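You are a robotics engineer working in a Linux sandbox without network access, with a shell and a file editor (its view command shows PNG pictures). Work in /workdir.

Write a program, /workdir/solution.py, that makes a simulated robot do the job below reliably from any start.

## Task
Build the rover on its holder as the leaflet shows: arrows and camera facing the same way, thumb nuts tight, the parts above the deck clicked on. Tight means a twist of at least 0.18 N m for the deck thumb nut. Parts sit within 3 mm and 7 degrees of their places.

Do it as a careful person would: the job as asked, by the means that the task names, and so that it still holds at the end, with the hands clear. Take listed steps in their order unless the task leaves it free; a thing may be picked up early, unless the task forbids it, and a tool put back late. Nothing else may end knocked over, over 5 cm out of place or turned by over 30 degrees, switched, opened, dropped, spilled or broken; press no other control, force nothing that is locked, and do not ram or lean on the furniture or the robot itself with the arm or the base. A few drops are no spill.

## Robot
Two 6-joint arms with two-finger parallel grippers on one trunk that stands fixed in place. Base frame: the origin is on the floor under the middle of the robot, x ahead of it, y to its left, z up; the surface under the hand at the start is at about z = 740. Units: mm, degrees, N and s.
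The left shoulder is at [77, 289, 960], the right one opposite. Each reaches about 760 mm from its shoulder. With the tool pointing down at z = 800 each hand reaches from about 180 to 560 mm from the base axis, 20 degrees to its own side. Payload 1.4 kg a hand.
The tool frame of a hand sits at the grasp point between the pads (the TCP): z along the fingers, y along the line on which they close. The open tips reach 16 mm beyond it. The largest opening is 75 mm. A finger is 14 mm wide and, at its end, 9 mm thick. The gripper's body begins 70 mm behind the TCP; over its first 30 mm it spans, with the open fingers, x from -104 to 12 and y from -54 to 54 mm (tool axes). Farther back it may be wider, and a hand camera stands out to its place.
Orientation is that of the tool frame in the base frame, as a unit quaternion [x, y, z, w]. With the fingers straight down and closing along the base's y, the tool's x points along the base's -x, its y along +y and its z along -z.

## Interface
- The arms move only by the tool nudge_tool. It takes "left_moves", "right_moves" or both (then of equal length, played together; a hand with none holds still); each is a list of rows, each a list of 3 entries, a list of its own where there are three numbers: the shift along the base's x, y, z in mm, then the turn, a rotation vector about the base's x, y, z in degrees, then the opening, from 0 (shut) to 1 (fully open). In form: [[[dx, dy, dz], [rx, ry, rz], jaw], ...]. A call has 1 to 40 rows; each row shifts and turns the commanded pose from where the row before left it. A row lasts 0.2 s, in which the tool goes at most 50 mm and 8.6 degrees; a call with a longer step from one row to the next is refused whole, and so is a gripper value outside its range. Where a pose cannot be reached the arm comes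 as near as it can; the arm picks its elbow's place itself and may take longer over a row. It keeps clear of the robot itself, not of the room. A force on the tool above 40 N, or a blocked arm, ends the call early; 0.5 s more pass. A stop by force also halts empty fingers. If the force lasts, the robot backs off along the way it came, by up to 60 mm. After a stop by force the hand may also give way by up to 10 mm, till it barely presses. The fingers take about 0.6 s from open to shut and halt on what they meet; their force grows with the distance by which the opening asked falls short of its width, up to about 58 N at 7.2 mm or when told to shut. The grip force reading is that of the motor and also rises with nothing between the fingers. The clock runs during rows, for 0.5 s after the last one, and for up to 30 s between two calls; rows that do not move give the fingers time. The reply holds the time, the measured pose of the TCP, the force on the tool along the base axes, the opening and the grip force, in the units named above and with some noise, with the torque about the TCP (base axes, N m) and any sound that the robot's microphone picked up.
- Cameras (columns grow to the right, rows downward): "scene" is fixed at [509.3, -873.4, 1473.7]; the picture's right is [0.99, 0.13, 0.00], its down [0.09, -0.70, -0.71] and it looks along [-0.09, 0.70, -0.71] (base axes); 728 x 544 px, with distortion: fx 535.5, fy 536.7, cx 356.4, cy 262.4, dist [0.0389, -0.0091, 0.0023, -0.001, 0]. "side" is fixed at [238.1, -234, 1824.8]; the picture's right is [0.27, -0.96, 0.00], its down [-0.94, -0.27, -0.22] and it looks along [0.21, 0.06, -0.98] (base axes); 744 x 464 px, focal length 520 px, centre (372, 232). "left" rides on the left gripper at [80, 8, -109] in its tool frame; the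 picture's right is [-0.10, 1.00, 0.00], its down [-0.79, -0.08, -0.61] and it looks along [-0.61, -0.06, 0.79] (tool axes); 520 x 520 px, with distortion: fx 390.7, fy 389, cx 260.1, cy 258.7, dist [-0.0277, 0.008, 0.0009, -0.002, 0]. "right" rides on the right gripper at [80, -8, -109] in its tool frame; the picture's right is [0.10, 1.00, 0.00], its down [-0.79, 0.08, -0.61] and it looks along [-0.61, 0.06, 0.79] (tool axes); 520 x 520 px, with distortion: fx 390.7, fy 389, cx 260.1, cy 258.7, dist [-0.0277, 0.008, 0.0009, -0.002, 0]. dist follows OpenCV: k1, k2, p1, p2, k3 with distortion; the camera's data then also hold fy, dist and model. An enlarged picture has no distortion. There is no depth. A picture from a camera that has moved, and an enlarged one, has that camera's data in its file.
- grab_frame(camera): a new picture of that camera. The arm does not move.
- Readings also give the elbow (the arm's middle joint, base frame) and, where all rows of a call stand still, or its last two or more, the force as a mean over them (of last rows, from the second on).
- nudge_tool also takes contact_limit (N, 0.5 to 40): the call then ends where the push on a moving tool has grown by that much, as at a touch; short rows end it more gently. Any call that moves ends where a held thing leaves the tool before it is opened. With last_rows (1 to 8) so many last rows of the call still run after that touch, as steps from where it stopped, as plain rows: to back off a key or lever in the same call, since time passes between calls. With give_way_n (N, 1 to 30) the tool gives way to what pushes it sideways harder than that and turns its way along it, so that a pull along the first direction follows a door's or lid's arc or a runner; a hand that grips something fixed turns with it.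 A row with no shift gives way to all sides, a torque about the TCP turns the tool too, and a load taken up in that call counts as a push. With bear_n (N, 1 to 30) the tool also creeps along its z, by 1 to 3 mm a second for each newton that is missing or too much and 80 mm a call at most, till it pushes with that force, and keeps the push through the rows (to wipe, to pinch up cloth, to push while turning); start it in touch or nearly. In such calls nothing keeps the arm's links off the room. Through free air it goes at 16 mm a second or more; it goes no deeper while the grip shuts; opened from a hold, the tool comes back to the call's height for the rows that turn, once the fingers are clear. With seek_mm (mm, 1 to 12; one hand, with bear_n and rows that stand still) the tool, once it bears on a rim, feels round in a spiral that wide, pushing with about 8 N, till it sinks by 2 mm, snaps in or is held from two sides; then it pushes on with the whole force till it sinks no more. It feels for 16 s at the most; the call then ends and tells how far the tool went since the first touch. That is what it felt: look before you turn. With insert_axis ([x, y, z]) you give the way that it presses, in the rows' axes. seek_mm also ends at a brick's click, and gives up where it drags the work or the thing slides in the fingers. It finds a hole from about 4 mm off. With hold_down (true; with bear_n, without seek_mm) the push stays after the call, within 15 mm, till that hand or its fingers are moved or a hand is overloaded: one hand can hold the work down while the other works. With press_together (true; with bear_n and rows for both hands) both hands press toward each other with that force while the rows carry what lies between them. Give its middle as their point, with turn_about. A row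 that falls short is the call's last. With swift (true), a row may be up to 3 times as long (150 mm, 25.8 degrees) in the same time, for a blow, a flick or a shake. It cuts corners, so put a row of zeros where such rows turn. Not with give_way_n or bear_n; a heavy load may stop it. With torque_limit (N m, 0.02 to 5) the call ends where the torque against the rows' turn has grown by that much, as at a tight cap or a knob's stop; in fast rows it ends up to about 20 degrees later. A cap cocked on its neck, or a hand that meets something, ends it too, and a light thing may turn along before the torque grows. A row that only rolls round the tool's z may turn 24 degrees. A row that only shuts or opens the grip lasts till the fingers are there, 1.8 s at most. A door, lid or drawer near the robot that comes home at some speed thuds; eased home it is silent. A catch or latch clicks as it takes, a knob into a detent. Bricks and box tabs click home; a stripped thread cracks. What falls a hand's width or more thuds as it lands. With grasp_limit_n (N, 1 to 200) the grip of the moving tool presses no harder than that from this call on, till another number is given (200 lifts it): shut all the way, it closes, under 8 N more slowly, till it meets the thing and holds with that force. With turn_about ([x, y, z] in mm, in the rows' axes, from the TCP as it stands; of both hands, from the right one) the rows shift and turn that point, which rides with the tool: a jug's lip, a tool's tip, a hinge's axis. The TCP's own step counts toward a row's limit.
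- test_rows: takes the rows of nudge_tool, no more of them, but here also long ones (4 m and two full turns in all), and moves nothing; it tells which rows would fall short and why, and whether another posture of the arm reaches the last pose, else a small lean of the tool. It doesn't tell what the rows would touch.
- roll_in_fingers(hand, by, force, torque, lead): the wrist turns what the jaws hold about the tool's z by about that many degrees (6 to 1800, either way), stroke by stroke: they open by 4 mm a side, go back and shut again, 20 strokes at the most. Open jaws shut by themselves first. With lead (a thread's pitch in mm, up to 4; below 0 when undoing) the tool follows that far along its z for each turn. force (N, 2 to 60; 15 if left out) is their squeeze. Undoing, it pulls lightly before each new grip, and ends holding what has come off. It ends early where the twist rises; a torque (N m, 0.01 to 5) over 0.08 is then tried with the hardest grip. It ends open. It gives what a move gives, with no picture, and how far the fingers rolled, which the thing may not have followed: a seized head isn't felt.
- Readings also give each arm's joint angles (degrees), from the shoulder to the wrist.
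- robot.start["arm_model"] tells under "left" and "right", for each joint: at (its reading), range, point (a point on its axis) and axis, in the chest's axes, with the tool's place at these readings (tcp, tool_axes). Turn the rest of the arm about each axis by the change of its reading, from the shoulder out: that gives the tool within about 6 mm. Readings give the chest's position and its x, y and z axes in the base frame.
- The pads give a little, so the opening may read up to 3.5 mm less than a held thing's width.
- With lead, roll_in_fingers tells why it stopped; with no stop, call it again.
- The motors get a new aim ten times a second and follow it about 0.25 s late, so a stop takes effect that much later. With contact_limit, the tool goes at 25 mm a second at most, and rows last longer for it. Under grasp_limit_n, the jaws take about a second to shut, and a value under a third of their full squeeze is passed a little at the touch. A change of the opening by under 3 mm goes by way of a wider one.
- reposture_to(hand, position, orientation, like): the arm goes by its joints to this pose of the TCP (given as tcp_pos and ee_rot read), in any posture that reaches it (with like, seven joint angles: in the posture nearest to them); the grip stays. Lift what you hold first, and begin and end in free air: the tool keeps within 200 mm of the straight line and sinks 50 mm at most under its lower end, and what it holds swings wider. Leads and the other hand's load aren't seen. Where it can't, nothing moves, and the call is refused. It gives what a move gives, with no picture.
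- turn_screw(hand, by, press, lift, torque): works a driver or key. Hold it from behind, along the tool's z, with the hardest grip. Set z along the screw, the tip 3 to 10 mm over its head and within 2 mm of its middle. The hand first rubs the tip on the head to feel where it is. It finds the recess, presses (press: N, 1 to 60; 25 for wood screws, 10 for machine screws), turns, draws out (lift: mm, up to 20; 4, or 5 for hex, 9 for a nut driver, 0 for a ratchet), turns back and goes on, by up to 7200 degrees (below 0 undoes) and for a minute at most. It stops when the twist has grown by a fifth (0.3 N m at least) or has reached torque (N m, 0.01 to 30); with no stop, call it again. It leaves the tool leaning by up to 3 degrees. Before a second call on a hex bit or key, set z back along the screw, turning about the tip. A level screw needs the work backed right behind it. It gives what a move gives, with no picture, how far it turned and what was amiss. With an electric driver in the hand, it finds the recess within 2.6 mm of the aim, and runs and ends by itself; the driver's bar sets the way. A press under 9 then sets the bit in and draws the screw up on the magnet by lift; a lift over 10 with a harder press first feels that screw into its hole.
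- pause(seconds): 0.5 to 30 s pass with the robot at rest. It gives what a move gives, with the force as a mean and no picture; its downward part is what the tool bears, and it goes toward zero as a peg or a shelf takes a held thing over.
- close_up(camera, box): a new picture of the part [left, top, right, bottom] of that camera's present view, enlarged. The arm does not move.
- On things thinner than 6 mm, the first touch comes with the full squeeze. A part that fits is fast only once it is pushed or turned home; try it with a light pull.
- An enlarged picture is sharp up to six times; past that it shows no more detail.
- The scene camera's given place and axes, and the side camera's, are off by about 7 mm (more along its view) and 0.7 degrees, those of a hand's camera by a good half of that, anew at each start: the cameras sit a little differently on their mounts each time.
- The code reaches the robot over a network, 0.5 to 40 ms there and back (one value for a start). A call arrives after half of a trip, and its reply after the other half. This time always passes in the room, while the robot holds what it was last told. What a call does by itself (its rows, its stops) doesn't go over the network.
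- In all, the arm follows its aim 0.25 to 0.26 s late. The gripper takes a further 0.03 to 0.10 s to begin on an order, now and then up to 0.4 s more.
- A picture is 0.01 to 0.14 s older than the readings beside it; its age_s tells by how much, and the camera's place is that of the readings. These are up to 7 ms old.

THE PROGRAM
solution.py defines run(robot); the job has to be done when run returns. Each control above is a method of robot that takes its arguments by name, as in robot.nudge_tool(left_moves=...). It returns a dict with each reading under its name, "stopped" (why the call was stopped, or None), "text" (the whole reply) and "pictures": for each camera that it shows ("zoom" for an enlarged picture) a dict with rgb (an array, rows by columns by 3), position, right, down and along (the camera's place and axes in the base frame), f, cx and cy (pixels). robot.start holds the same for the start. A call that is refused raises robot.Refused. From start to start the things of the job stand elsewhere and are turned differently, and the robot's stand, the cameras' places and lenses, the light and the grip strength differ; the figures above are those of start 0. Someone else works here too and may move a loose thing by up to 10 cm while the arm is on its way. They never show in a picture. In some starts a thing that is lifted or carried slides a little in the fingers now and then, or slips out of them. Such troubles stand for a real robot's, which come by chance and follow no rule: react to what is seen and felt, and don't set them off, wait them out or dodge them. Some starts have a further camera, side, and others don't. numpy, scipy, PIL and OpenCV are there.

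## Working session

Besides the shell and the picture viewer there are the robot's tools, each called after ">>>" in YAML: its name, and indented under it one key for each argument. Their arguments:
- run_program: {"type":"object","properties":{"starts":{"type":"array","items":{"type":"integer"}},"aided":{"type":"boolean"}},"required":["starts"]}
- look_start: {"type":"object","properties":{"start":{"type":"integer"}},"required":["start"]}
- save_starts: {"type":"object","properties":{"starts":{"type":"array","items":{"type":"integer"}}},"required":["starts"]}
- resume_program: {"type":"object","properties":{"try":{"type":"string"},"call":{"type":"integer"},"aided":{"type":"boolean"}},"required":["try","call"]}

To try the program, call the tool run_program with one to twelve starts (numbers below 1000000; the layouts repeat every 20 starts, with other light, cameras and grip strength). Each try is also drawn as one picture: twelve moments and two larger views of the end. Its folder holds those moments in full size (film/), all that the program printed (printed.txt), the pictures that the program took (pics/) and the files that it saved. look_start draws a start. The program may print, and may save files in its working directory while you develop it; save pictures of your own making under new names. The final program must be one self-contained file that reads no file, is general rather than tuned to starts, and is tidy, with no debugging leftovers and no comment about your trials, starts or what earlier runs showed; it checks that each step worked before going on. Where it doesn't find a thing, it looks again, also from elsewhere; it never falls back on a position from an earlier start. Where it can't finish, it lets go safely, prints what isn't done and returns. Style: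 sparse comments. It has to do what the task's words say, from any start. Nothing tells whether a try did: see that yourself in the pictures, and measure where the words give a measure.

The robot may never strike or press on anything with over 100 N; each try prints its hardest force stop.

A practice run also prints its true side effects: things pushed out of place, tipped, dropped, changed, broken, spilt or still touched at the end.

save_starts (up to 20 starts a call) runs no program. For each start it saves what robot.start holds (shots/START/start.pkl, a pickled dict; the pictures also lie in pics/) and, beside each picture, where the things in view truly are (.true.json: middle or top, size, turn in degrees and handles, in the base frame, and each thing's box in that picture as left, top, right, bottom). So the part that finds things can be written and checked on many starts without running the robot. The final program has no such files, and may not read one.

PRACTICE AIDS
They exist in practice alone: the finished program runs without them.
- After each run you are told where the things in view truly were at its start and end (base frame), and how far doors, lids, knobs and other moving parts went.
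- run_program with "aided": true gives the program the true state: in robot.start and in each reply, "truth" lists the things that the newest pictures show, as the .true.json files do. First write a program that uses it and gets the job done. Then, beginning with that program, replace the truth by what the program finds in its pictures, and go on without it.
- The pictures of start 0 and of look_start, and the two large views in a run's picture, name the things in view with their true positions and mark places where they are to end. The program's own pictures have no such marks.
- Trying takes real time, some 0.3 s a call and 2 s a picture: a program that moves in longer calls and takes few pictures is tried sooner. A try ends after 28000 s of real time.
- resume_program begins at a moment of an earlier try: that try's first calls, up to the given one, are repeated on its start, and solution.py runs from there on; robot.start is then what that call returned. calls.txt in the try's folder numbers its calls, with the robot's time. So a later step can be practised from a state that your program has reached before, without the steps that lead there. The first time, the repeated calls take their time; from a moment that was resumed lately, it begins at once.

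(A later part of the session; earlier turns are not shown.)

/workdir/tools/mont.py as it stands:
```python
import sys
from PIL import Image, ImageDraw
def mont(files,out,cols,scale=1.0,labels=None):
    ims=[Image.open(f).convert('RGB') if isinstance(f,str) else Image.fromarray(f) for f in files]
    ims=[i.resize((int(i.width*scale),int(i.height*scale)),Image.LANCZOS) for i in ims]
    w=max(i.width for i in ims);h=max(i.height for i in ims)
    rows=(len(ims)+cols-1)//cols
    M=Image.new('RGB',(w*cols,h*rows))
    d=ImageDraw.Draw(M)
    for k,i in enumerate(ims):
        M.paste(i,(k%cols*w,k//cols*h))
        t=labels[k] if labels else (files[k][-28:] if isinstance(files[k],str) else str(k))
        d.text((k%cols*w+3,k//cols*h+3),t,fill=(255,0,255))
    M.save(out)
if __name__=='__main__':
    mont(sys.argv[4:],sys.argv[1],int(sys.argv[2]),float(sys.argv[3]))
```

View /workdir/v/a.png

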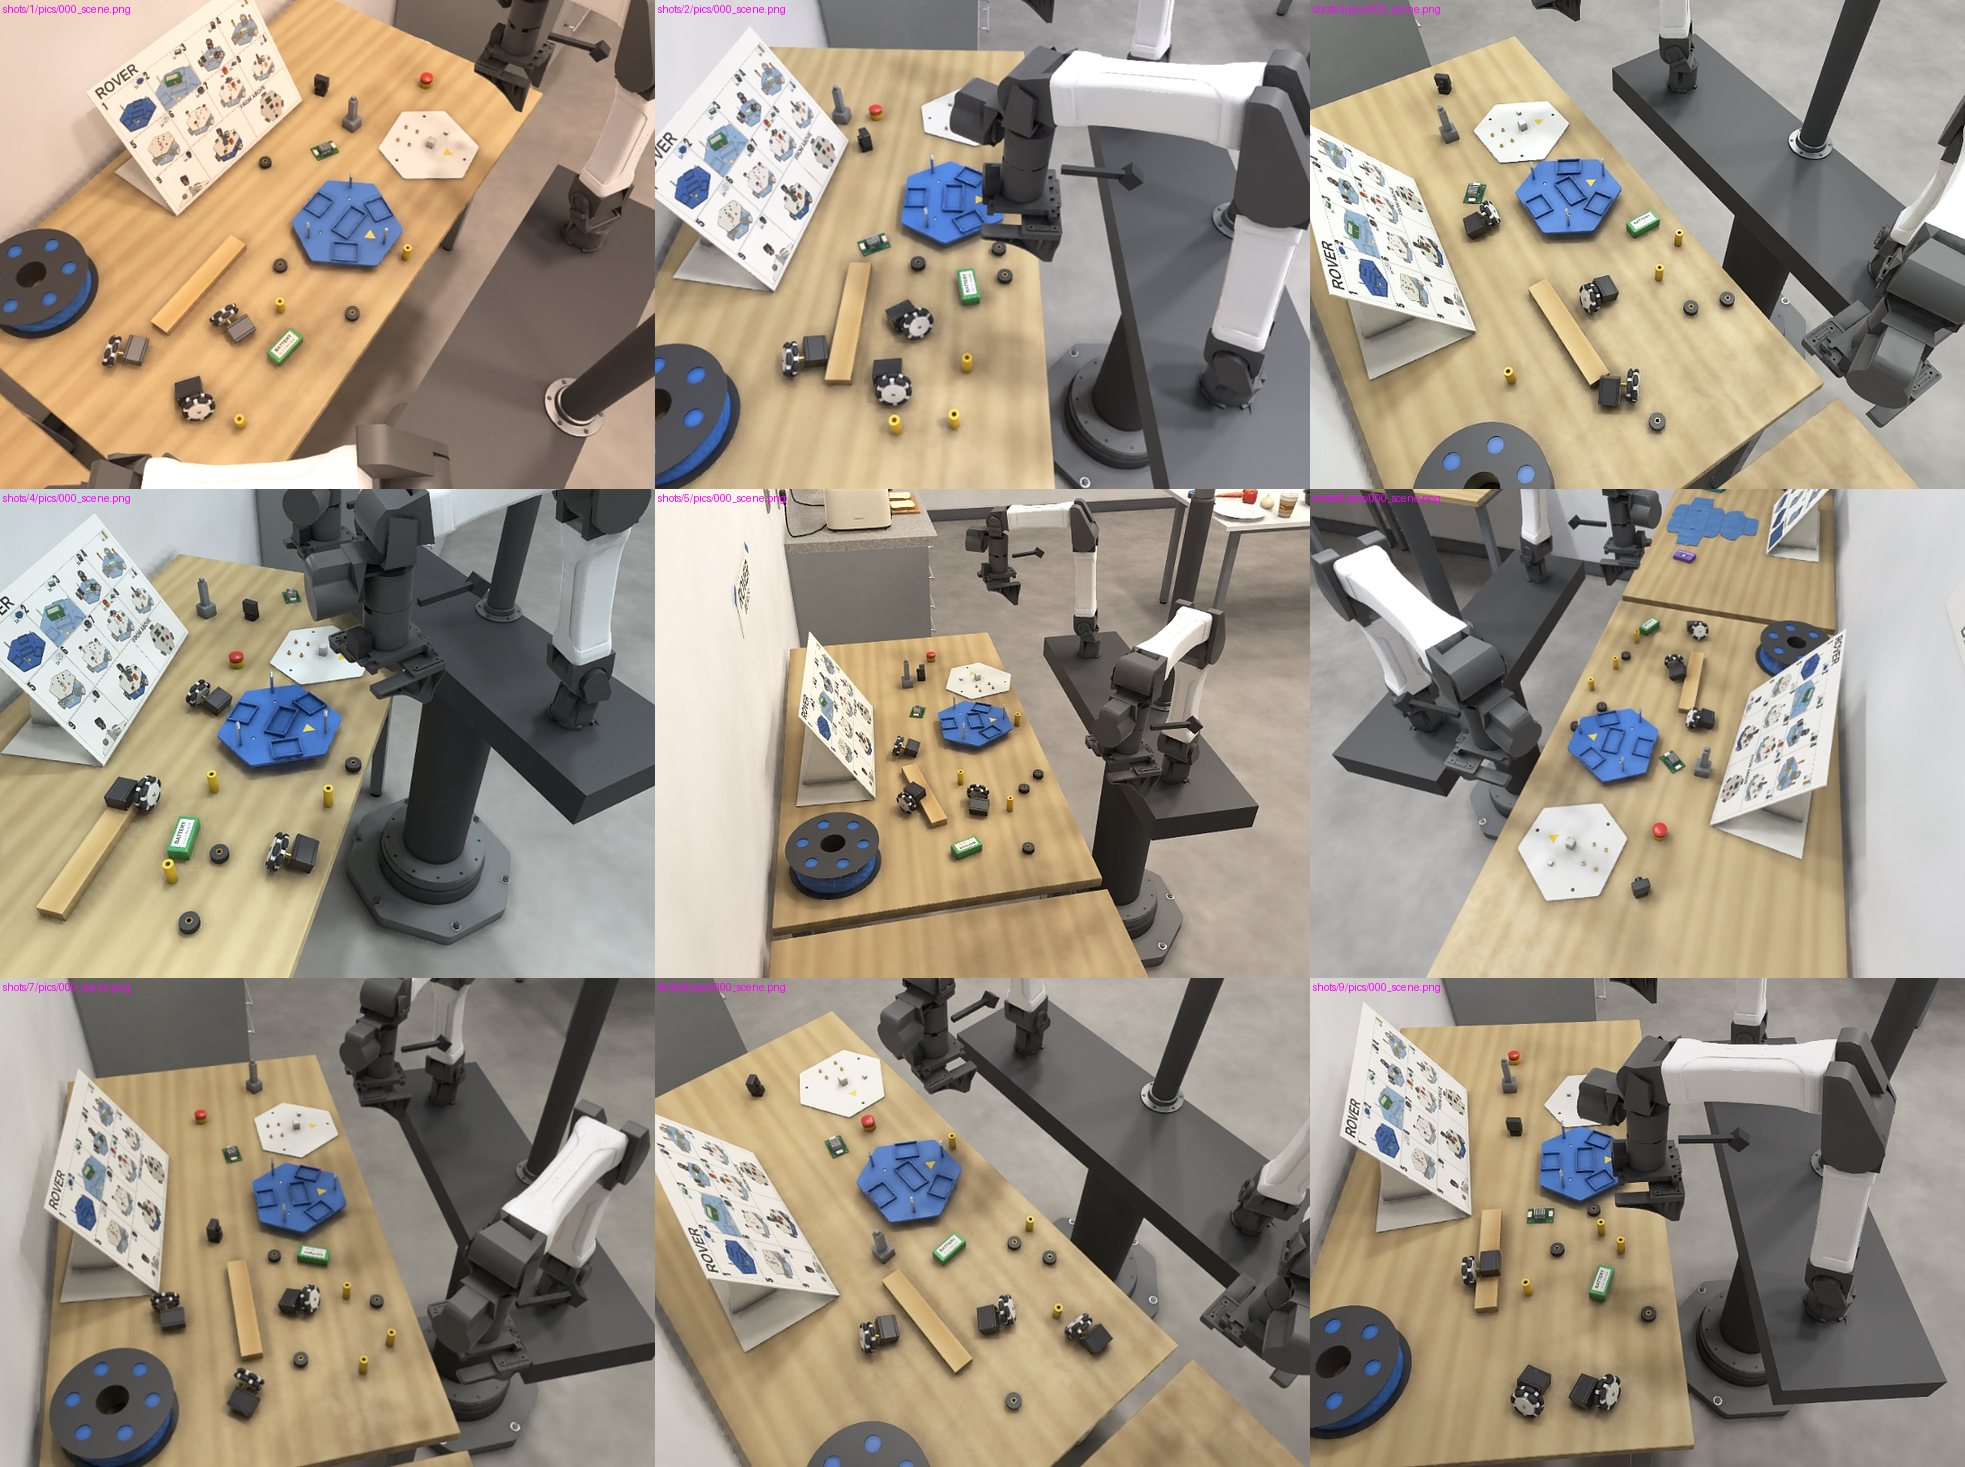

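View /workdir/v/b.png

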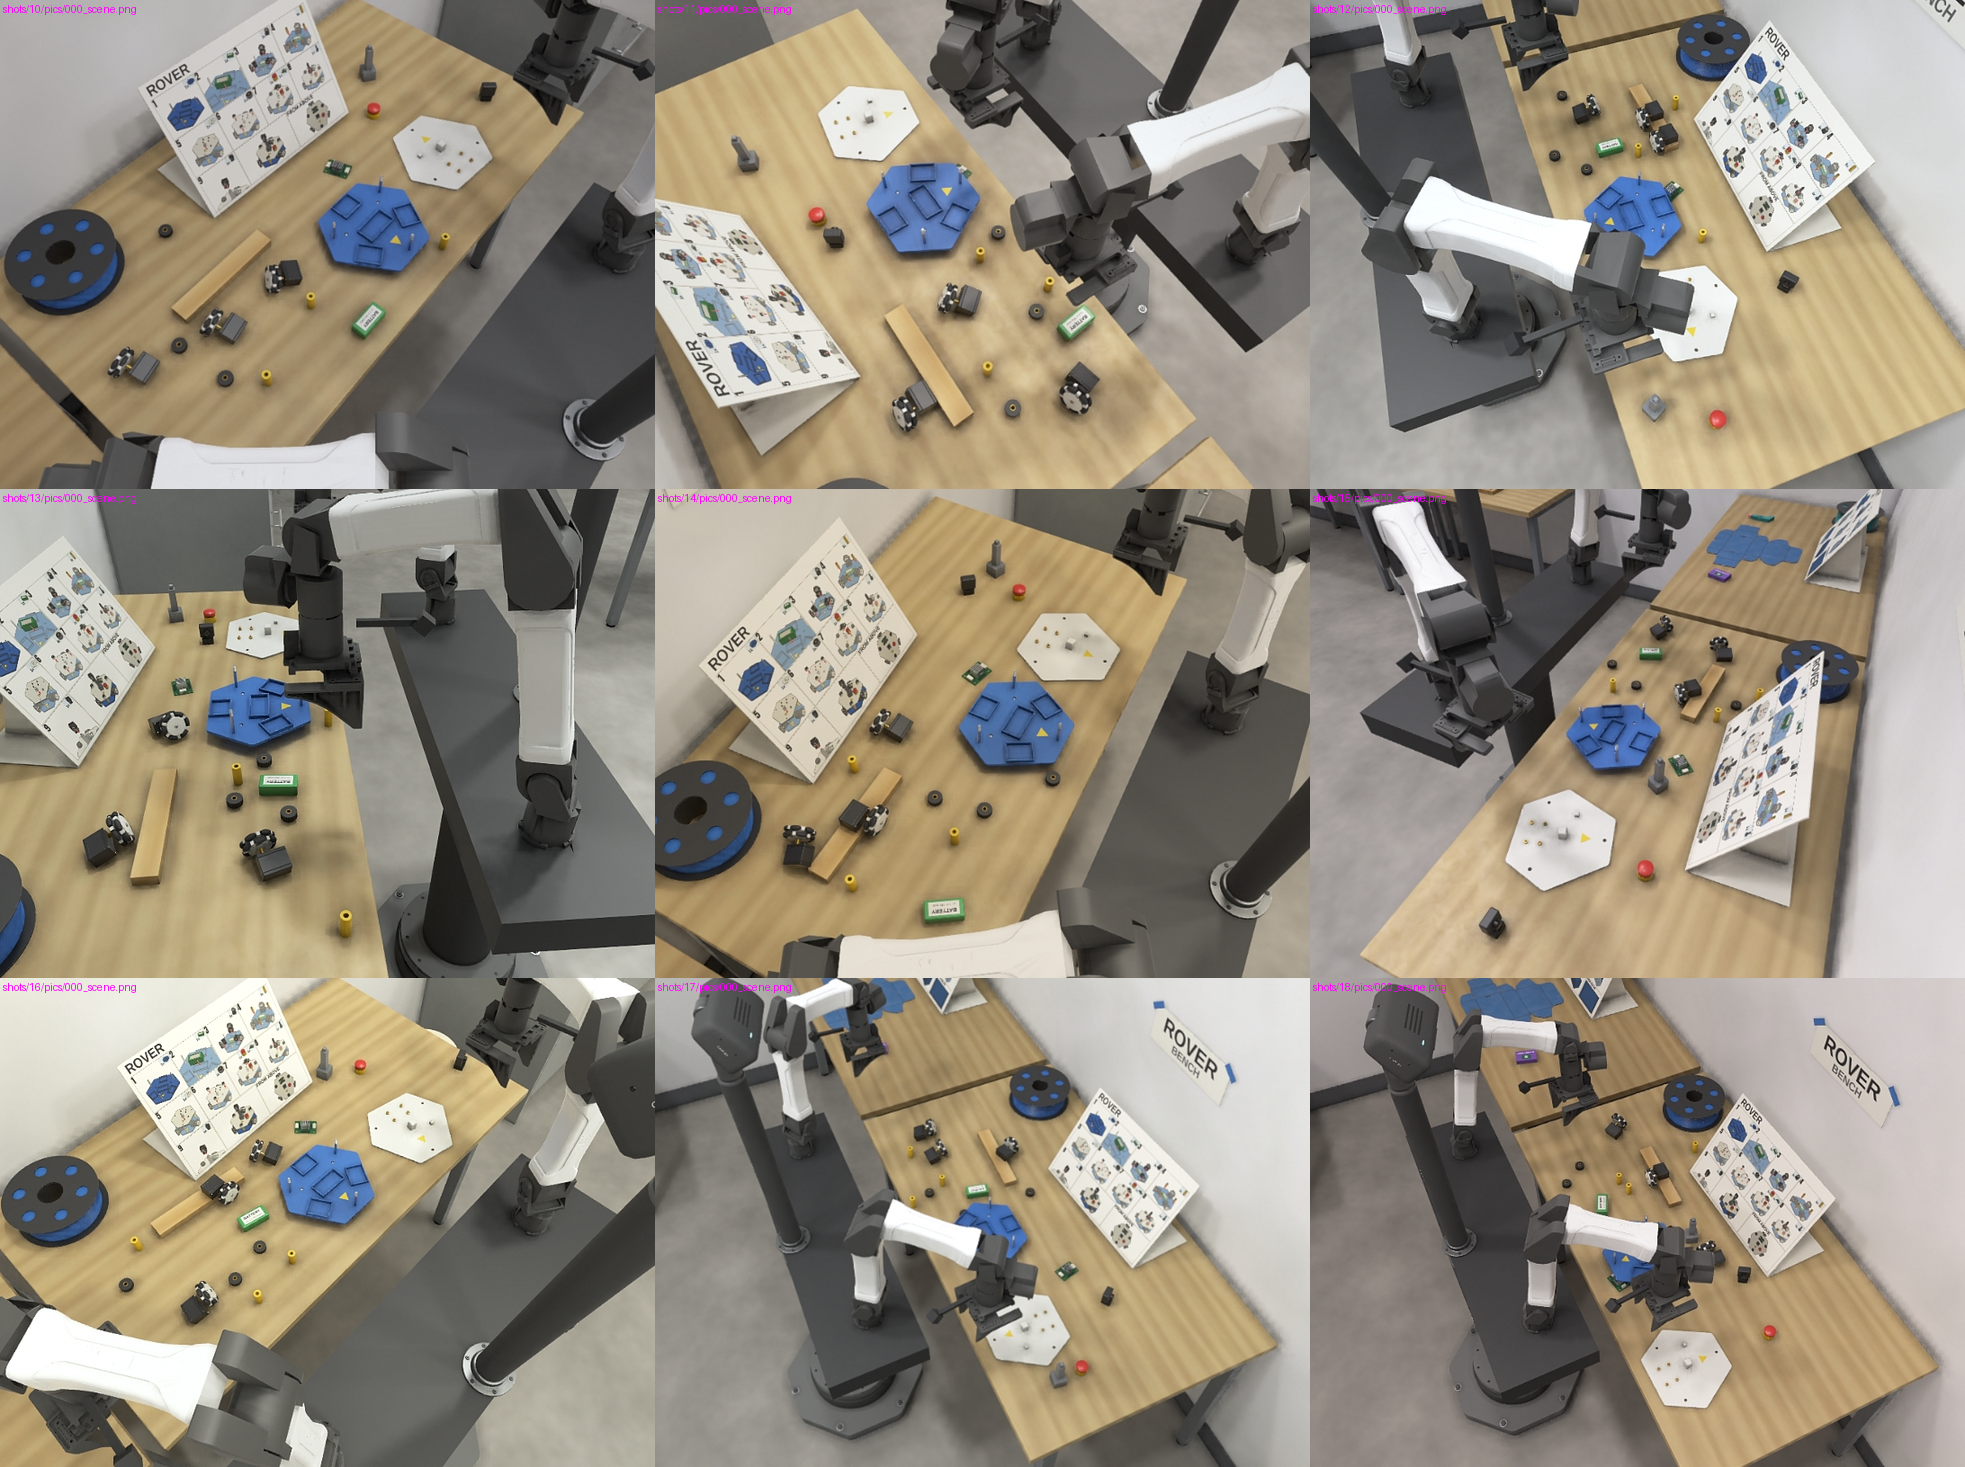

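```bash
cd /workdir; cat > tools/lay.py <<'E'
import json,glob,pickle
def truth(s):
    T={}
    for f in glob.glob(f'/workdir/shots/{s}/pics/*.true.json'):
        for t in json.load(open(f))['things']:
            T[(t['name'],tuple(t['centre']))]=t
    return [T[k] for k in sorted(T)]
def start(s): return pickle.load(open(f'/workdir/shots/{s}/start.pkl','rb'))
E
python3 - <<'E'
import sys; sys.path.insert(0,'tools')
from lay import *
import numpy as np
for s in range(20):
    T=truth(s); d=start(s)
    print(s, list(d['pictures']), d['left_tcp_pos'],d['left_ee_rot'],d['right_tcp_pos'],d['right_ee_rot'],d['chest position'],d['arm_model']['left']['point'][0],d['arm_model']['right']['point'][0])
    print('    ',' | '.join(f"{t['name'].split()[-1][:5]} {t['centre'][0]:.0f},{t['centre'][1]:.0f}"+(f",{t['centre'][2]:.0f} y{t['yaw']:.0f}" if t['name'][:5] in('rover','wheel') else '')+(f" t{t['tilt']}" if t['tilt'] not in(0,19) else '') for t in T))
E
cat > solution.py <<'E'
def run(robot):
    import numpy as np
    p=robot.start['pictures']['side']
    for box in ([305,0,425,70],[400,10,545,110],[305,55,425,140],[400,80,545,180]):
        r=robot.close_up(camera='side',box=box)
        print(r['text'])
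        print({k:(v if k!='rgb' else v.shape) for k,v in r['pictures']['zoom'].items()})
    r=robot.nudge_tool(right_moves=[[[5,0,0],[0,-4,0],1]]*10)
    print(r['text'], r.keys(), r['pictures'].keys())
    r=robot.grab_frame(camera='right')
    print(r['text'], r.keys(), r['pictures'].keys())
    print([x for x in dir(robot) if not x.startswith('_')])
E
```

```text
0 ['scene', 'right', 'left', 'side'] [318.6, 101.1, 978.4] [0.006, 1.0, 0.001, 0.005] [297.3, -151.8, 976.6] [-0.003, 1.0, 0.005, 0.001] [-0.2, 0.0, 960.1] [60.0, 300.0, -40.9] [60.0, -300.0, -40.9]
     pack 438,43 | mast 581,-304 | space 315,-41 | space 351,230 | space 403,236 | nut 356,163 | nut 424,120 | nut 628,153 | board 381,-216 | camer 601,-439 | chass 450,-130,793 y-90 | deck 420,-382,754 y-90 | butto 536,-547 | drive 491,265,762 y-90 | drive 602,-36,762 y57 | drive 769,126,762 y153
1 ['scene', 'right', 'left', 'side'] [260.2, 469.2, 974.1] [-0.005, 1.0, 0.001, 0.001] [269.4, -457.5, 973.6] [0.005, 1.0, 0.0, -0.003] [0.0, -0.0, 960.2] [60.0, 300.0, -40.9] [60.0, -300.0, -40.9]
     pack 402,150 | mast 605,-375 | space 321,-143 | space 381,301 | space 456,93 | nut 339,24 | nut 512,20 | nut 697,-167 | board 614,-277 | camer 726,-422 | chass 450,-130,793 y-90 | deck 425,-425,754 y-84 | butto 532,-590 | drive 471,313,762 y142 | drive 505,175,762 y-18 | drive 625,325,762 y27
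2 ['scene', 'right', 'left', 'side'] [302.8, 135.7, 977.8] [0.006, 1.0, -0.007, 0.001] [263.0, -459.0, 1008.3] [0.004, 1.0, -0.004, -0.004] [-0.0, -0.1, 959.9] [60.0, 300.0, -40.9] [60.0, -300.0, -40.9]
     pack 415,70 | mast 727,-415 | space 413,224 | space 429,315 | space 515,325 | nut 349,43 | nut 360,-21 | nut 510,18 | board 600,-33 | camer 658,-315 | chass 450,-130,793 y-90 | deck 433,-439,754 y-21 | butto 648,-427 | drive 512,142,762 y122 | drive 528,253,762 y96 | drive 671,217,762 y17
3 ['scene', 'right', 'left', 'side'] [292.5, 418.1, 998.5] [-0.004, 1.0, 0.004, -0.004] [226.2, -504.0, 1008.6] [0.004, 1.0, -0.006, 0.003] [-0.0, -0.1, 960.0] [60.0, 300.0, -40.9] [60.0, -300.0, -40.9]
     pack 311,-84 | mast 541,-556 | space 275,-10 | space 356,36 | space 690,64 | nut 277,151 | nut 346,127 | nut 522,266 | board 567,-363 | camer 486,-717 | deck 386,-483,754 y-87 | box 394,690 | butto 735,-569 | drive 478,14,762 y-6 | drive 545,186,766 y142 t31 | drive 589,-274,762 y166
4 ['scene', 'right', 'left', 'side'] [327.0, 222.9, 978.2] [0.001, 1.0, -0.002, 0.004] [264.5, -71.2, 977.1] [-0.007, 1.0, -0.002, 0.005] [-0.1, 0.2, 960.0] [60.0, 300.0, -40.9] [60.0, -300.0, -40.9]
     pack 668,164 | mast 426,-447 | space 440,199 | space 594,85 | space 704,219 | nut 365,147 | nut 630,215 | nut 702,300 | board 215,-429 | camer 337,-385 | chass 438,14,793 y-135 | deck 258,-172,754 y-135 | butto 436,-225 | drive 532,-119,762 y-58 | drive 538,275,762 y-37 | drive 714,57,772 y137
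5 ['scene', 'right', 'left', 'side'] [245.4, 476.9, 1021.5] [-0.004, 1.0, 0.006, -0.001] [275.5, -445.1, 1008.4] [0.006, 1.0, -0.005, -0.004] [0.1, -0.1, 960.0] [60.0, 300.0, -40.9] [60.0, -300.0, -40.9]
     pack 562,338 | mast 613,-410 | space 325,-131 | space 432,220 | space 533,98 | nut 329,109 | nut 380,158 | nut 423,362 | board 601,-251 | camer 565,-443 | chass 450,-130,793 y-90 | deck 389,-399,754 y13 | butto 516,-557 | drive 509,196,762 y-112 | drive 656,-51,762 y-17 | drive 664,162,771 y36 t6
6 ['scene', 'right', 'left', 'side'] [336.0, 209.9, 976.5] [0.003, 1.0, 0.004, 0.002] [282.2, -433.7, 974.4] [0.005, 1.0, 0.003, -0.009] [-0.1, 0.2, 959.9] [60.0, 300.0, -40.9] [60.0, -300.0, -40.9]
     pack 422,293 | mast 672,-187 | space 332,-4 | space 371,96 | space 399,223 | nut 339,-146 | nut 383,-66 | nut 387,145 | board 599,-180 | camer 603,-492 | deck 442,-445,754 y-99 | butto 612,-369 | drive 540,115,765 y104 t34 | drive 569,314,762 y-75 | drive 643,-48,762 y-171 | rest 595,93,750 y-87
7 ['scene', 'right', 'left', 'side'] [264.9, 461.8, 973.6] [-0.004, 1.0, 0.002, -0.004] [250.8, -102.4, 1015.4] [-0.005, 1.0, 0.007, -0.002] [0.1, -0.1, 960.0] [60.0, 300.0, -40.9] [60.0, -300.0, -40.9]
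     pack 452,40 | mast 485,-591 | space 354,275 | space 408,150 | space 419,320 | nut 353,179 | nut 527,278 | nut 533,21 | board 580,-331 | camer 649,-63 | chass 450,-130,793 y-90 | deck 406,-397,754 y-88 | butto 641,-479 | drive 504,151,762 y146 | drive 638,328,762 y-131 | drive 759,128,762 y-91
8 ['scene', 'right', 'left', 'side'] [285.5, 430.2, 976.1] [-0.003, 1.0, 0.001, -0.002] [314.3, -237.3, 976.9] [-0.003, 1.0, 0.005, 0.001] [0.1, 0.0, 960.1] [60.0, 300.0, -40.9] [60.0, -300.0, -40.9]
     pack 489,-49 | mast 594,-128 | space 320,-256 | space 331,14 | space 417,187 | nut 347,92 | nut 380,23 | nut 584,255 | board 522,-425 | camer 578,-687 | chass 450,-230,793 y-90 | deck 405,-577,754 y-179 | butto 433,-425 | drive 408,254,762 y-89 | drive 509,117,762 y145 | drive 698,14,762 y-23
9 ['scene', 'right', 'left', 'side'] [297.9, 153.0, 976.7] [0.004, 1.0, 0.004, 0.004] [278.7, -433.9, 1003.5] [0.005, 1.0, -0.002, -0.009] [-0.0, 0.1, 960.1] [60.0, 300.0, -40.9] [60.0, -300.0, -40.9]
     pack 422,175 | mast 644,-429 | space 382,97 | space 420,51 | space 562,181 | nut 339,245 | nut 434,-5 | nut 509,91 | board 548,-3 | camer 617,-264 | chass 450,-130,793 y-90 | deck 441,-372,754 y2 | butto 640,-543 | drive 438,381,762 y151 | drive 539,375,762 y63 | drive 647,140,772 y3
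10 ['scene', 'right', 'left', 'side'] [255.6, 471.5, 974.7] [-0.004, 1.0, 0.0, -0.002] [272.5, -453.8, 974.7] [0.004, 1.0, -0.001, -0.003] [0.1, -0.1, 960.1] [60.0, 300.0, -40.9] [60.0, -300.0, -40.9]
     pack 338,35 | mast 753,-494 | space 327,-196 | space 404,239 | space 443,77 | nut 462,284 | nut 570,294 | nut 778,145 | board 619,-215 | camer 490,-620 | chass 450,-130,793 y-90 | deck 477,-408,754 y85 | butto 660,-398 | drive 516,73,762 y57 | drive 529,222,762 y13 | drive 593,375,762 y14
11 ['scene', 'right', 'left', 'side'] [341.9, 200.5, 977.2] [0.002, 1.0, 0.003, 0.004] [309.6, -122.4, 977.2] [-0.005, 1.0, -0.001, 0.001] [0.1, -0.1, 960.0] [60.0, 300.0, -40.9] [60.0, -300.0, -40.9]
     pack 352,228 | mast 699,-430 | space 351,144 | space 422,23 | space 533,209 | nut 361,-3 | nut 398,170 | nut 534,285 | board 354,-163 | camer 633,-166 | chass 450,-130,793 y-90 | deck 435,-394,754 y-100 | butto 640,-229 | drive 421,324,762 y13 | drive 506,79,762 y-51 | drive 668,193,762 y-1
12 ['scene', 'right', 'left', 'side'] [300.1, 143.8, 999.3] [0.004, 1.0, -0.004, 0.001] [262.6, -461.6, 1006.8] [0.003, 1.0, -0.005, -0.002] [0.2, -0.1, 959.8] [60.0, 300.0, -40.9] [60.0, -300.0, -40.9]
     pack 471,89 | mast 351,-538 | space 534,50 | space 585,-229 | space 682,169 | nut 334,113 | nut 397,45 | nut 407,305 | board 569,-82 | camer 709,-394 | chass 450,-130,793 y-90 | deck 487,-379,754 y-10 | butto 454,-596 | drive 450,225,762 y-8 | drive 599,141,772 y-176 | drive 605,56,772 y-176
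13 ['scene', 'right', 'left', 'side'] [299.6, 144.4, 977.1] [0.005, 1.0, -0.005, -0.001] [266.5, -458.5, 975.4] [0.004, 1.0, -0.002, -0.006] [-0.1, 0.0, 959.8] [60.0, 300.0, -40.9] [60.0, -300.0, -40.9]
     pack 417,74 | mast 665,-571 | space 316,-102 | space 333,356 | space 488,50 | nut 402,140 | nut 442,5 | nut 491,102 | board 618,-258 | camer 576,-448 | chass 450,-130,793 y-90 | deck 431,-470,754 y-91 | butto 578,-556 | drive 440,235,762 y-71 | drive 622,-104,762 y119 | drive 680,179,762 y-157
14 ['scene', 'right', 'left', 'side'] [275.5, 446.3, 974.1] [-0.004, 1.0, 0.002, -0.008] [248.2, -481.7, 975.9] [0.005, 1.0, -0.002, -0.008] [0.1, 0.0, 960.0] [60.0, 300.0, -40.9] [60.0, -300.0, -40.9]
     pack 349,206 | mast 652,-582 | space 396,86 | space 506,240 | space 635,46 | nut 293,-109 | nut 375,11 | nut 467,32 | board 542,-276 | camer 680,-492 | deck 396,-436,754 y-91 | box 394,740 | butto 566,-531 | drive 551,131,772 y179 | drive 618,-59,762 y2 | drive 622,230,765 y-68 t36
15 ['scene', 'right', 'left', 'side'] [300.4, 142.2, 1013.9] [0.004, 1.0, -0.005, 0.0] [265.0, -458.7, 975.3] [0.003, 1.0, 0.001, -0.006] [-0.3, -0.2, 960.0] [60.0, 300.0, -40.9] [60.0, -300.0, -40.9]
     pack 352,171 | mast 551,-261 | space 320,-15 | space 607,-5 | space 685,114 | nut 270,82 | nut 371,26 | nut 640,64 | board 576,-181 | camer 413,-657 | chass 400,-180,793 y-90 | deck 427,-457,754 y108 | butto 606,-460 | drive 334,297,762 y51 | drive 514,39,771 y-141 t8 | drive 537,263,762 y115
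16 ['scene', 'right', 'left', 'side'] [268.6, 454.6, 1019.7] [-0.003, 1.0, 0.001, 0.0] [257.5, -466.5, 1013.3] [0.003, 1.0, -0.004, -0.003] [0.1, -0.2, 960.0] [60.0, 300.0, -40.9] [60.0, -300.0, -40.9]
     pack 515,45 | mast 713,-395 | space 367,165 | space 381,55 | space 645,263 | nut 435,169 | nut 453,83 | nut 589,333 | board 622,-230 | camer 468,-672 | deck 426,-411,754 y-103 | butto 654,-473 | drive 446,255,762 y-102 | drive 617,48,772 y-177 | drive 621,-93,762 y29
17 ['scene', 'right', 'left', 'side'] [274.7, 444.7, 995.0] [-0.004, 1.0, 0.005, -0.004] [248.8, -478.1, 974.8] [0.005, 1.0, -0.001, -0.003] [0.1, -0.0, 960.2] [60.0, 300.0, -40.9] [60.0, -300.0, -40.9]
     pack 496,32 | mast 432,-588 | space 305,65 | space 370,254 | space 415,107 | nut 365,88 | nut 428,-29 | nut 639,-35 | board 606,-320 | camer 657,-445 | chass 450,-130,793 y-90 | deck 420,-430,754 y-92 | butto 497,-588 | drive 441,224,762 y0 | drive 445,327,762 y-22 | drive 642,135,771 y17 t6
18 ['scene', 'right', 'left', 'side'] [332.1, 215.4, 977.4] [0.002, 1.0, 0.003, 0.003] [274.8, -448.0, 974.4] [0.003, 1.0, -0.002, -0.006] [0.1, 0.0, 960.2] [60.0, 300.0, -40.9] [60.0, -300.0, -40.9]
     pack 371,29 | mast 555,-178 | space 454,92 | space 465,45 | space 723,108 | nut 308,150 | nut 357,-61 | nut 370,198 | board 310,-220 | camer 620,-356 | chass 400,-180,793 y-90 | deck 365,-514,754 y91 | butto 593,-528 | drive 533,293,762 y21 | drive 562,49,772 y177 | drive 570,-261,762 y89
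19 ['scene', 'right', 'left', 'side'] [269.9, 453.2, 1026.7] [-0.005, 1.0, 0.003, 0.0] [257.8, -471.2, 974.4] [0.005, 1.0, -0.001, -0.001] [-0.1, -0.1, 959.9] [60.0, 300.0, -40.9] [60.0, -300.0, -40.9]
     pack 631,-175 | mast 660,-373 | space 302,-92 | space 333,41 | space 413,193 | nut 401,125 | nut 492,271 | nut 511,53 | board 606,-16 | camer 658,-307 | chass 450,-130,793 y-90 | deck 514,-433,754 y-90 | butto 729,-395 | drive 382,304,762 y-100 | drive 511,152,762 y34 | drive 623,272,772 y-32
```

>>> run_program:
  starts: [0]

```text
start 0: the program ran to its end; ended at 3 s after 6 calls; force stops 0; side effects: none; picture: runs/002_start0/film.png
truly, at the start (base frame, mm): wheel drive middle [602.0, -36.0, 762.0], turned 57.0 degrees; wheel drive middle [769.0, 126.0, 762.0], turned 153.0 degrees; wheel drive middle [491.0, 265.0, 762.0], turned -90.0 degrees; battery pack middle [438.0, 43.0, 752.0], turned 3.0 degrees; deck spacer middle [351.0, 230.0, 760.0], turned -176.0 degrees; deck spacer middle [403.0, 236.0, 760.0], turned -6.0 degrees; deck spacer middle [315.0, -41.0, 760.0], turned -93.0 degrees; rover deck middle [420.0, -382.0, 754.0], turned -90.0 degrees; deck thumb nut middle [424.0, 120.0, 747.0], turned -153.0 degrees; deck thumb nut middle [628.0, 153.0, 747.0], turned -157.0 degrees; deck thumb nut middle [356.0, 163.0, 747.0], turned 174.0 degrees; driver board middle [381.0, -216.0, 749.0], turned -120.0 degrees; camera mast middle [581.0, -304.0, 787.0], turned 101.0 degrees; mast camera middle [601.0, -439.0, 763.0], turned 86.0 degrees; stop button middle [536.0, -547.0, 755.0], turned -112.0 degrees; rover chassis middle [450.0, -130.0, 793.0], turned -90.0 degrees
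truly, at the end (base frame, mm): wheel drive middle [602.0, -36.0, 762.0], turned 57.0 degrees; wheel drive middle [769.0, 126.0, 762.0], turned 153.0 degrees; wheel drive middle [491.0, 265.0, 762.0], turned -90.0 degrees; battery pack middle [438.0, 43.0, 752.0], turned 3.0 degrees; deck spacer middle [351.0, 230.0, 760.0], turned -176.0 degrees; deck spacer middle [403.0, 236.0, 760.0], turned -6.0 degrees; deck spacer middle [315.0, -41.0, 760.0], turned -93.0 degrees; rover deck middle [420.0, -382.0, 754.0], turned -90.0 degrees; deck thumb nut middle [424.0, 120.0, 747.0], turned -153.0 degrees; deck thumb nut middle [628.0, 153.0, 747.0], turned -157.0 degrees; deck thumb nut middle [356.0, 163.0, 747.0], turned 174.0 degrees; driver board middle [381.0, -216.0, 749.0], turned -120.0 degrees; camera mast middle [581.0, -304.0, 787.0], turned 101.0 degrees; mast camera middle [601.0, -439.0, 763.0], turned 86.0 degrees; stop button middle [536.0, -547.0, 755.0], turned -112.0 degrees; rover chassis middle [450.0, -130.0, 793.0], turned -90.0 degrees
 of its own
{'position': array([ 238.1, -234. , 1824.8]), 'right': array([ 0.2727, -0.9621,  0.    ]), 'down': array([-0.9384, -0.266 , -0.2204]), 'along': array([ 0.212 ,  0.0601, -0.9754]), 'f': 3226.4, 'cx': 415.4, 'cy': 1438.4, 'age_s': 0.098, 'rgb': (464, 744, 3)}
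4.64 times; it has an f, cx and cy of its own
{'position': array([ 238.1, -234. , 1824.8]), 'right': array([ 0.2727, -0.9621,  0.    ]), 'down': array([-0.9384, -0.266 , -0.2204]), 'along': array([ 0.212 ,  0.0601, -0.9754]), 'f': 2414.6, 'cx': -94.3, 'cy': 1030.1, 'age_s': 0.081, 'rgb': (464, 744, 3)}
5.46 times; it has an f, cx and cy of its own
{'position': array([ 238.1, -234. , 1824.8]), 'right': array([ 0.2727, -0.9621,  0.    ]), 'down': array([-0.9384, -0.266 , -0.2204]), 'along': array([ 0.212 ,  0.0601, -0.9754]), 'f': 2840.7, 'cx': 410.2, 'cy': 966.2, 'age_s': 0.084, 'rgb': (464, 744, 3)}
4.64 times; it has an f, cx and cy of its own
{'position': array([ 238.1, -234. , 1824.8]), 'right': array([ 0.2727, -0.9621,  0.    ]), 'down': array([-0.9384, -0.266 , -0.2204]), 'along': array([ 0.212 ,  0.0601, -0.9754]), 'f': 2414.6, 'cx': -94.3, 'cy': 705.3, 'age_s': 0.077, 'rgb': (464, 744, 3)}
time: 2.8
left_tcp_pos: [318.7, 100.9, 978.4]
left_ee_rot: [0.006, 1.0, 0.001, 0.005]
left_contact_force: [0.2, 0.1, -0.1]
left_wrist_torque: [-0.03, -0.01, -0.01]
left_finger_gap: 74.9
left_grip_force: 0.0
left_joint angles: [33.6, 19.5, 0.0, 81.9, 78.1, 90.4, 32.9]
left_elbow: [152.1, 241.6, 1207.9]
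right_tcp_pos: [342.0, -152.7, 972.3]
right_ee_rot: [-0.002, 0.948, 0.002, 0.319]
right_contact_force: [2.2, 1.9, 0.4]
right_wrist_torque: [0.0, 0.03, -0.02]
right_finger_gap: 75.1
right_grip_force: 0.0
right_joint angles: [34.1, -10.7, 0.0, 120.2, 38.2, 109.6, 28.1]
right_elbow: [35.7, -315.2, 1217.2]
right joints allow a turn about the tool's z of: [90.0, -150.0]
chest position: [-0.2, 0.0, 960.1]
chest axes: [[1.0, 0.0, 0.0], [0.0, 1.0, 0.0], [0.0, 0.0, 1.0]] dict_keys(['stopped', 'text', 'time', 'left_tcp_pos', 'left_ee_rot', 'left_contact_force', 'left_wrist_torque', 'left_finger_gap', 'left_grip_force', 'left_joint angles', 'left_elbow', 'right_tcp_pos', 'right_ee_rot', 'right_contact_force', 'right_wrist_torque', 'right_finger_gap', 'right_grip_force', 'right_joint angles', 'right_elbow', "right joints allow a turn about the tool's z of", 'chest position', 'chest axes', 'pictures']) dict_keys([])
taken dict_keys(['stopped', 'text', 'taken', 'pictures']) dict_keys(['right'])
['Refused', 'start']
```

```bash
cd /workdir; ls -R runs | head -50; cat runs/002_start0/calls.txt; python3 tools/mont.py v/a.png 2 1.2 runs/002_start0/pics/*zoom*.png
```

```text
runs:
002_start0

runs/002_start0:
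calls.txt
film
film.png
pics
printed.txt
solution.py

runs/002_start0/film:
00_0s.png
01_0s.png
02_0s.png
03_0s.png
04_0s.png
05_0s.png
06_3s.png
07_3s.png
08_3s.png
09_3s.png
10_3s.png
11_3s.png

runs/002_start0/pics:
000_left.json
000_left.png
000_right.json
000_right.png
000_scene.json
000_scene.png
000_side.json
000_side.png
001_zoom.json
001_zoom.png
002_zoom.json
002_zoom.png
003_zoom.json
003_zoom.png
004_zoom.json
004_zoom.png
006_right.json
006_right.png
1 0.1 s close_up
2 0.2 s close_up
3 0.2 s close_up
4 0.3 s close_up
5 2.8 s nudge_tool
6 2.9 s grab_frame
```

View /workdir/v/a.png

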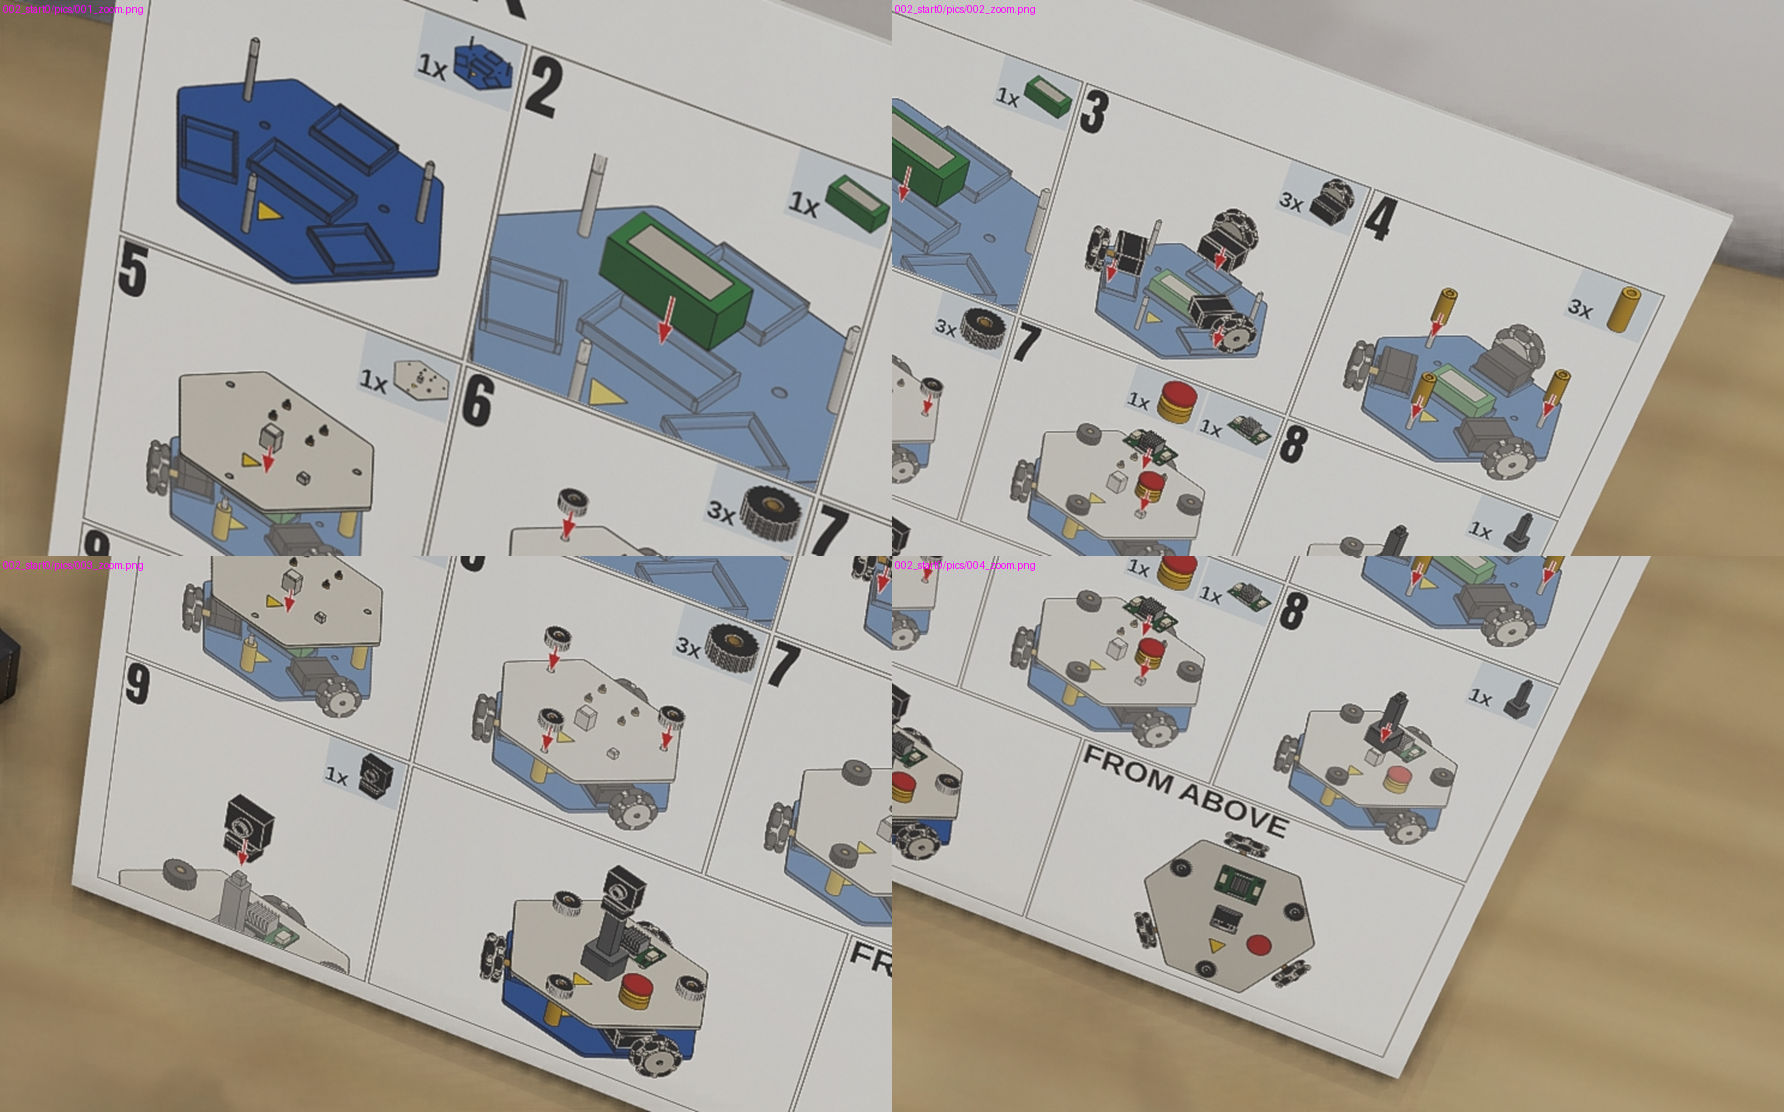

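View /workdir/runs/002_start0/film.png

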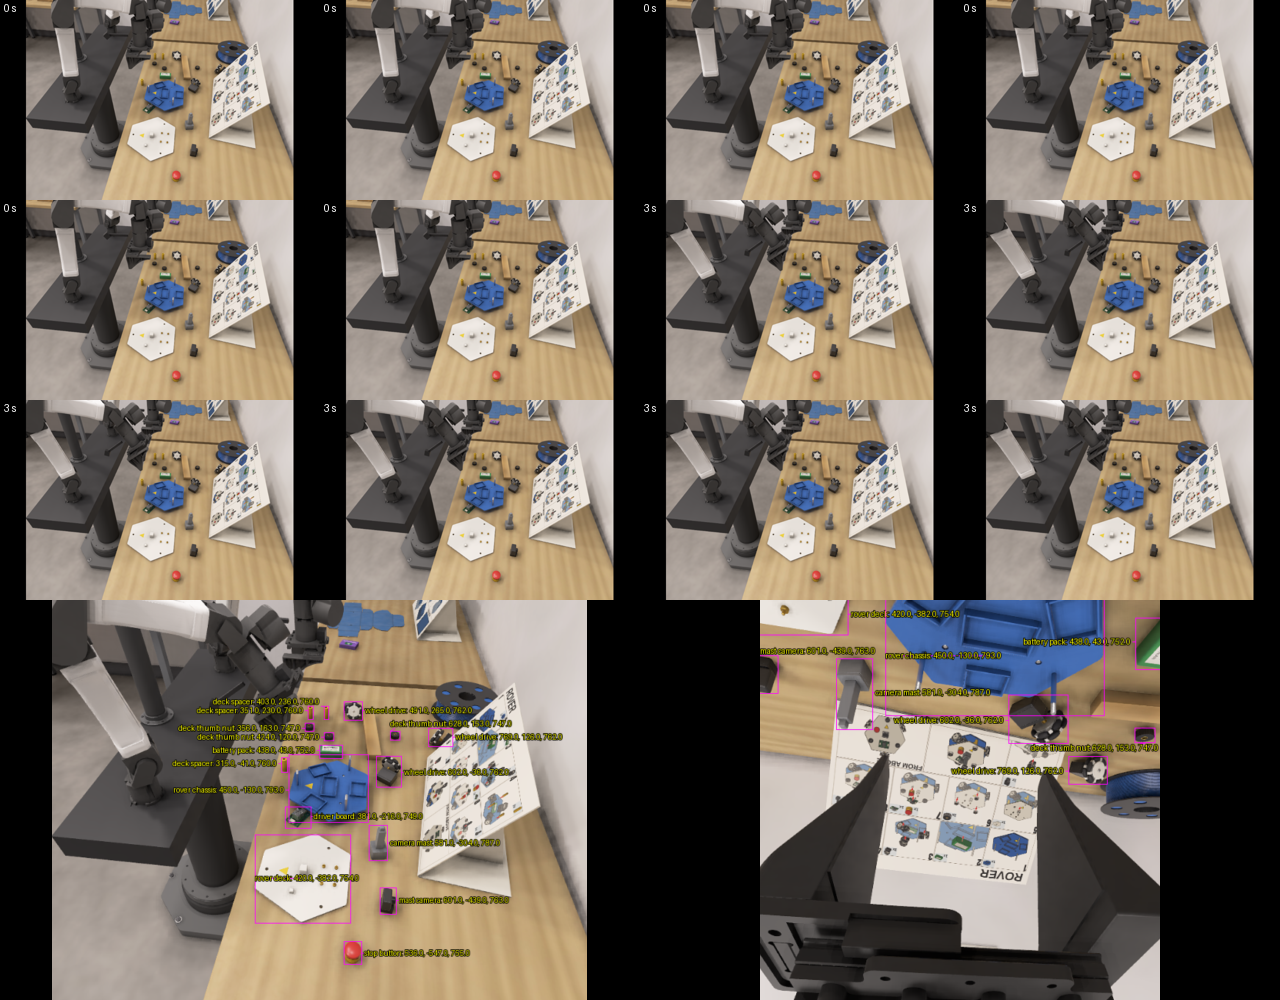

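```bash
cd /workdir
cat > solution.py <<'E'
import numpy as np, pickle, os, time
from scipy.spatial.transform import Rotation as Rot
def run(robot):
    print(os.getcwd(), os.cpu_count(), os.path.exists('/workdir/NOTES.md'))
    t=time.time(); a=np.random.rand(600,600); [a@a for _ in range(20)]; print('mm',time.time()-t)
    log=[]
    S=robot.start
    cmd={h:[np.array(S[h+'_tcp_pos']),Rot.from_quat(S[h+'_ee_rot'])] for h in('left','right')}
    def go(h,p,R,jaw=1,n=None,hold=0,**k):
        dp=np.array(p)-cmd[h][0]; rv=(R*cmd[h][1].inv()).as_rotvec(degrees=True)
        n=n or int(max(1,np.ceil(np.linalg.norm(dp)/30),np.ceil(np.linalg.norm(rv)/7)))
        rows=[[list(dp/n),list(rv/n),jaw]]*n+[[[0,0,0],[0,0,0],jaw]]*hold
        t=time.time()
        r=robot.nudge_tool(**{h+'_moves':rows},**k)
        cmd[h]=[np.array(p,float),R]
        log.append(dict(h=h,p=np.array(p,float),R=R.as_matrix(),r={k:v for k,v in r.items() if k!='pictures'},wall=time.time()-t))
        print(h,np.round(p,1),np.round(np.array(r[h+'_tcp_pos'])-p,1),np.round((Rot.from_quat(r[h+'_ee_rot'])*R.inv()).as_rotvec(degrees=True),1),r[h+'_contact_force'],r['stopped'],r['time'],round(time.time()-t,2))
        return r
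    D=Rot.from_quat([0,1,0,0])
    rng=np.random.default_rng(0)
    h='right'
    p=np.array([400.,-200,930])
    go(h,p,D); go(h,p,D); go(h,p,D,hold=8)
    for ax in range(3):
        for s in (1,-1):
            for i in range(8):
                p=p+np.eye(3)[ax]*s*2; go(h,p,D)
    for i in range(30):
        go(h,np.array([400,-250,930])+rng.uniform(-1,1,3)*[90,120,40],Rot.from_rotvec(rng.uniform(-1,1,3)*[15,15,40],degrees=True)*D)
    print(robot.test_rows(right_moves=[[[400,0,0],[0,0,0],1]])['text'])
    pickle.dump(log,open('log.pkl','wb'))
E
```

```text
(no output)
```

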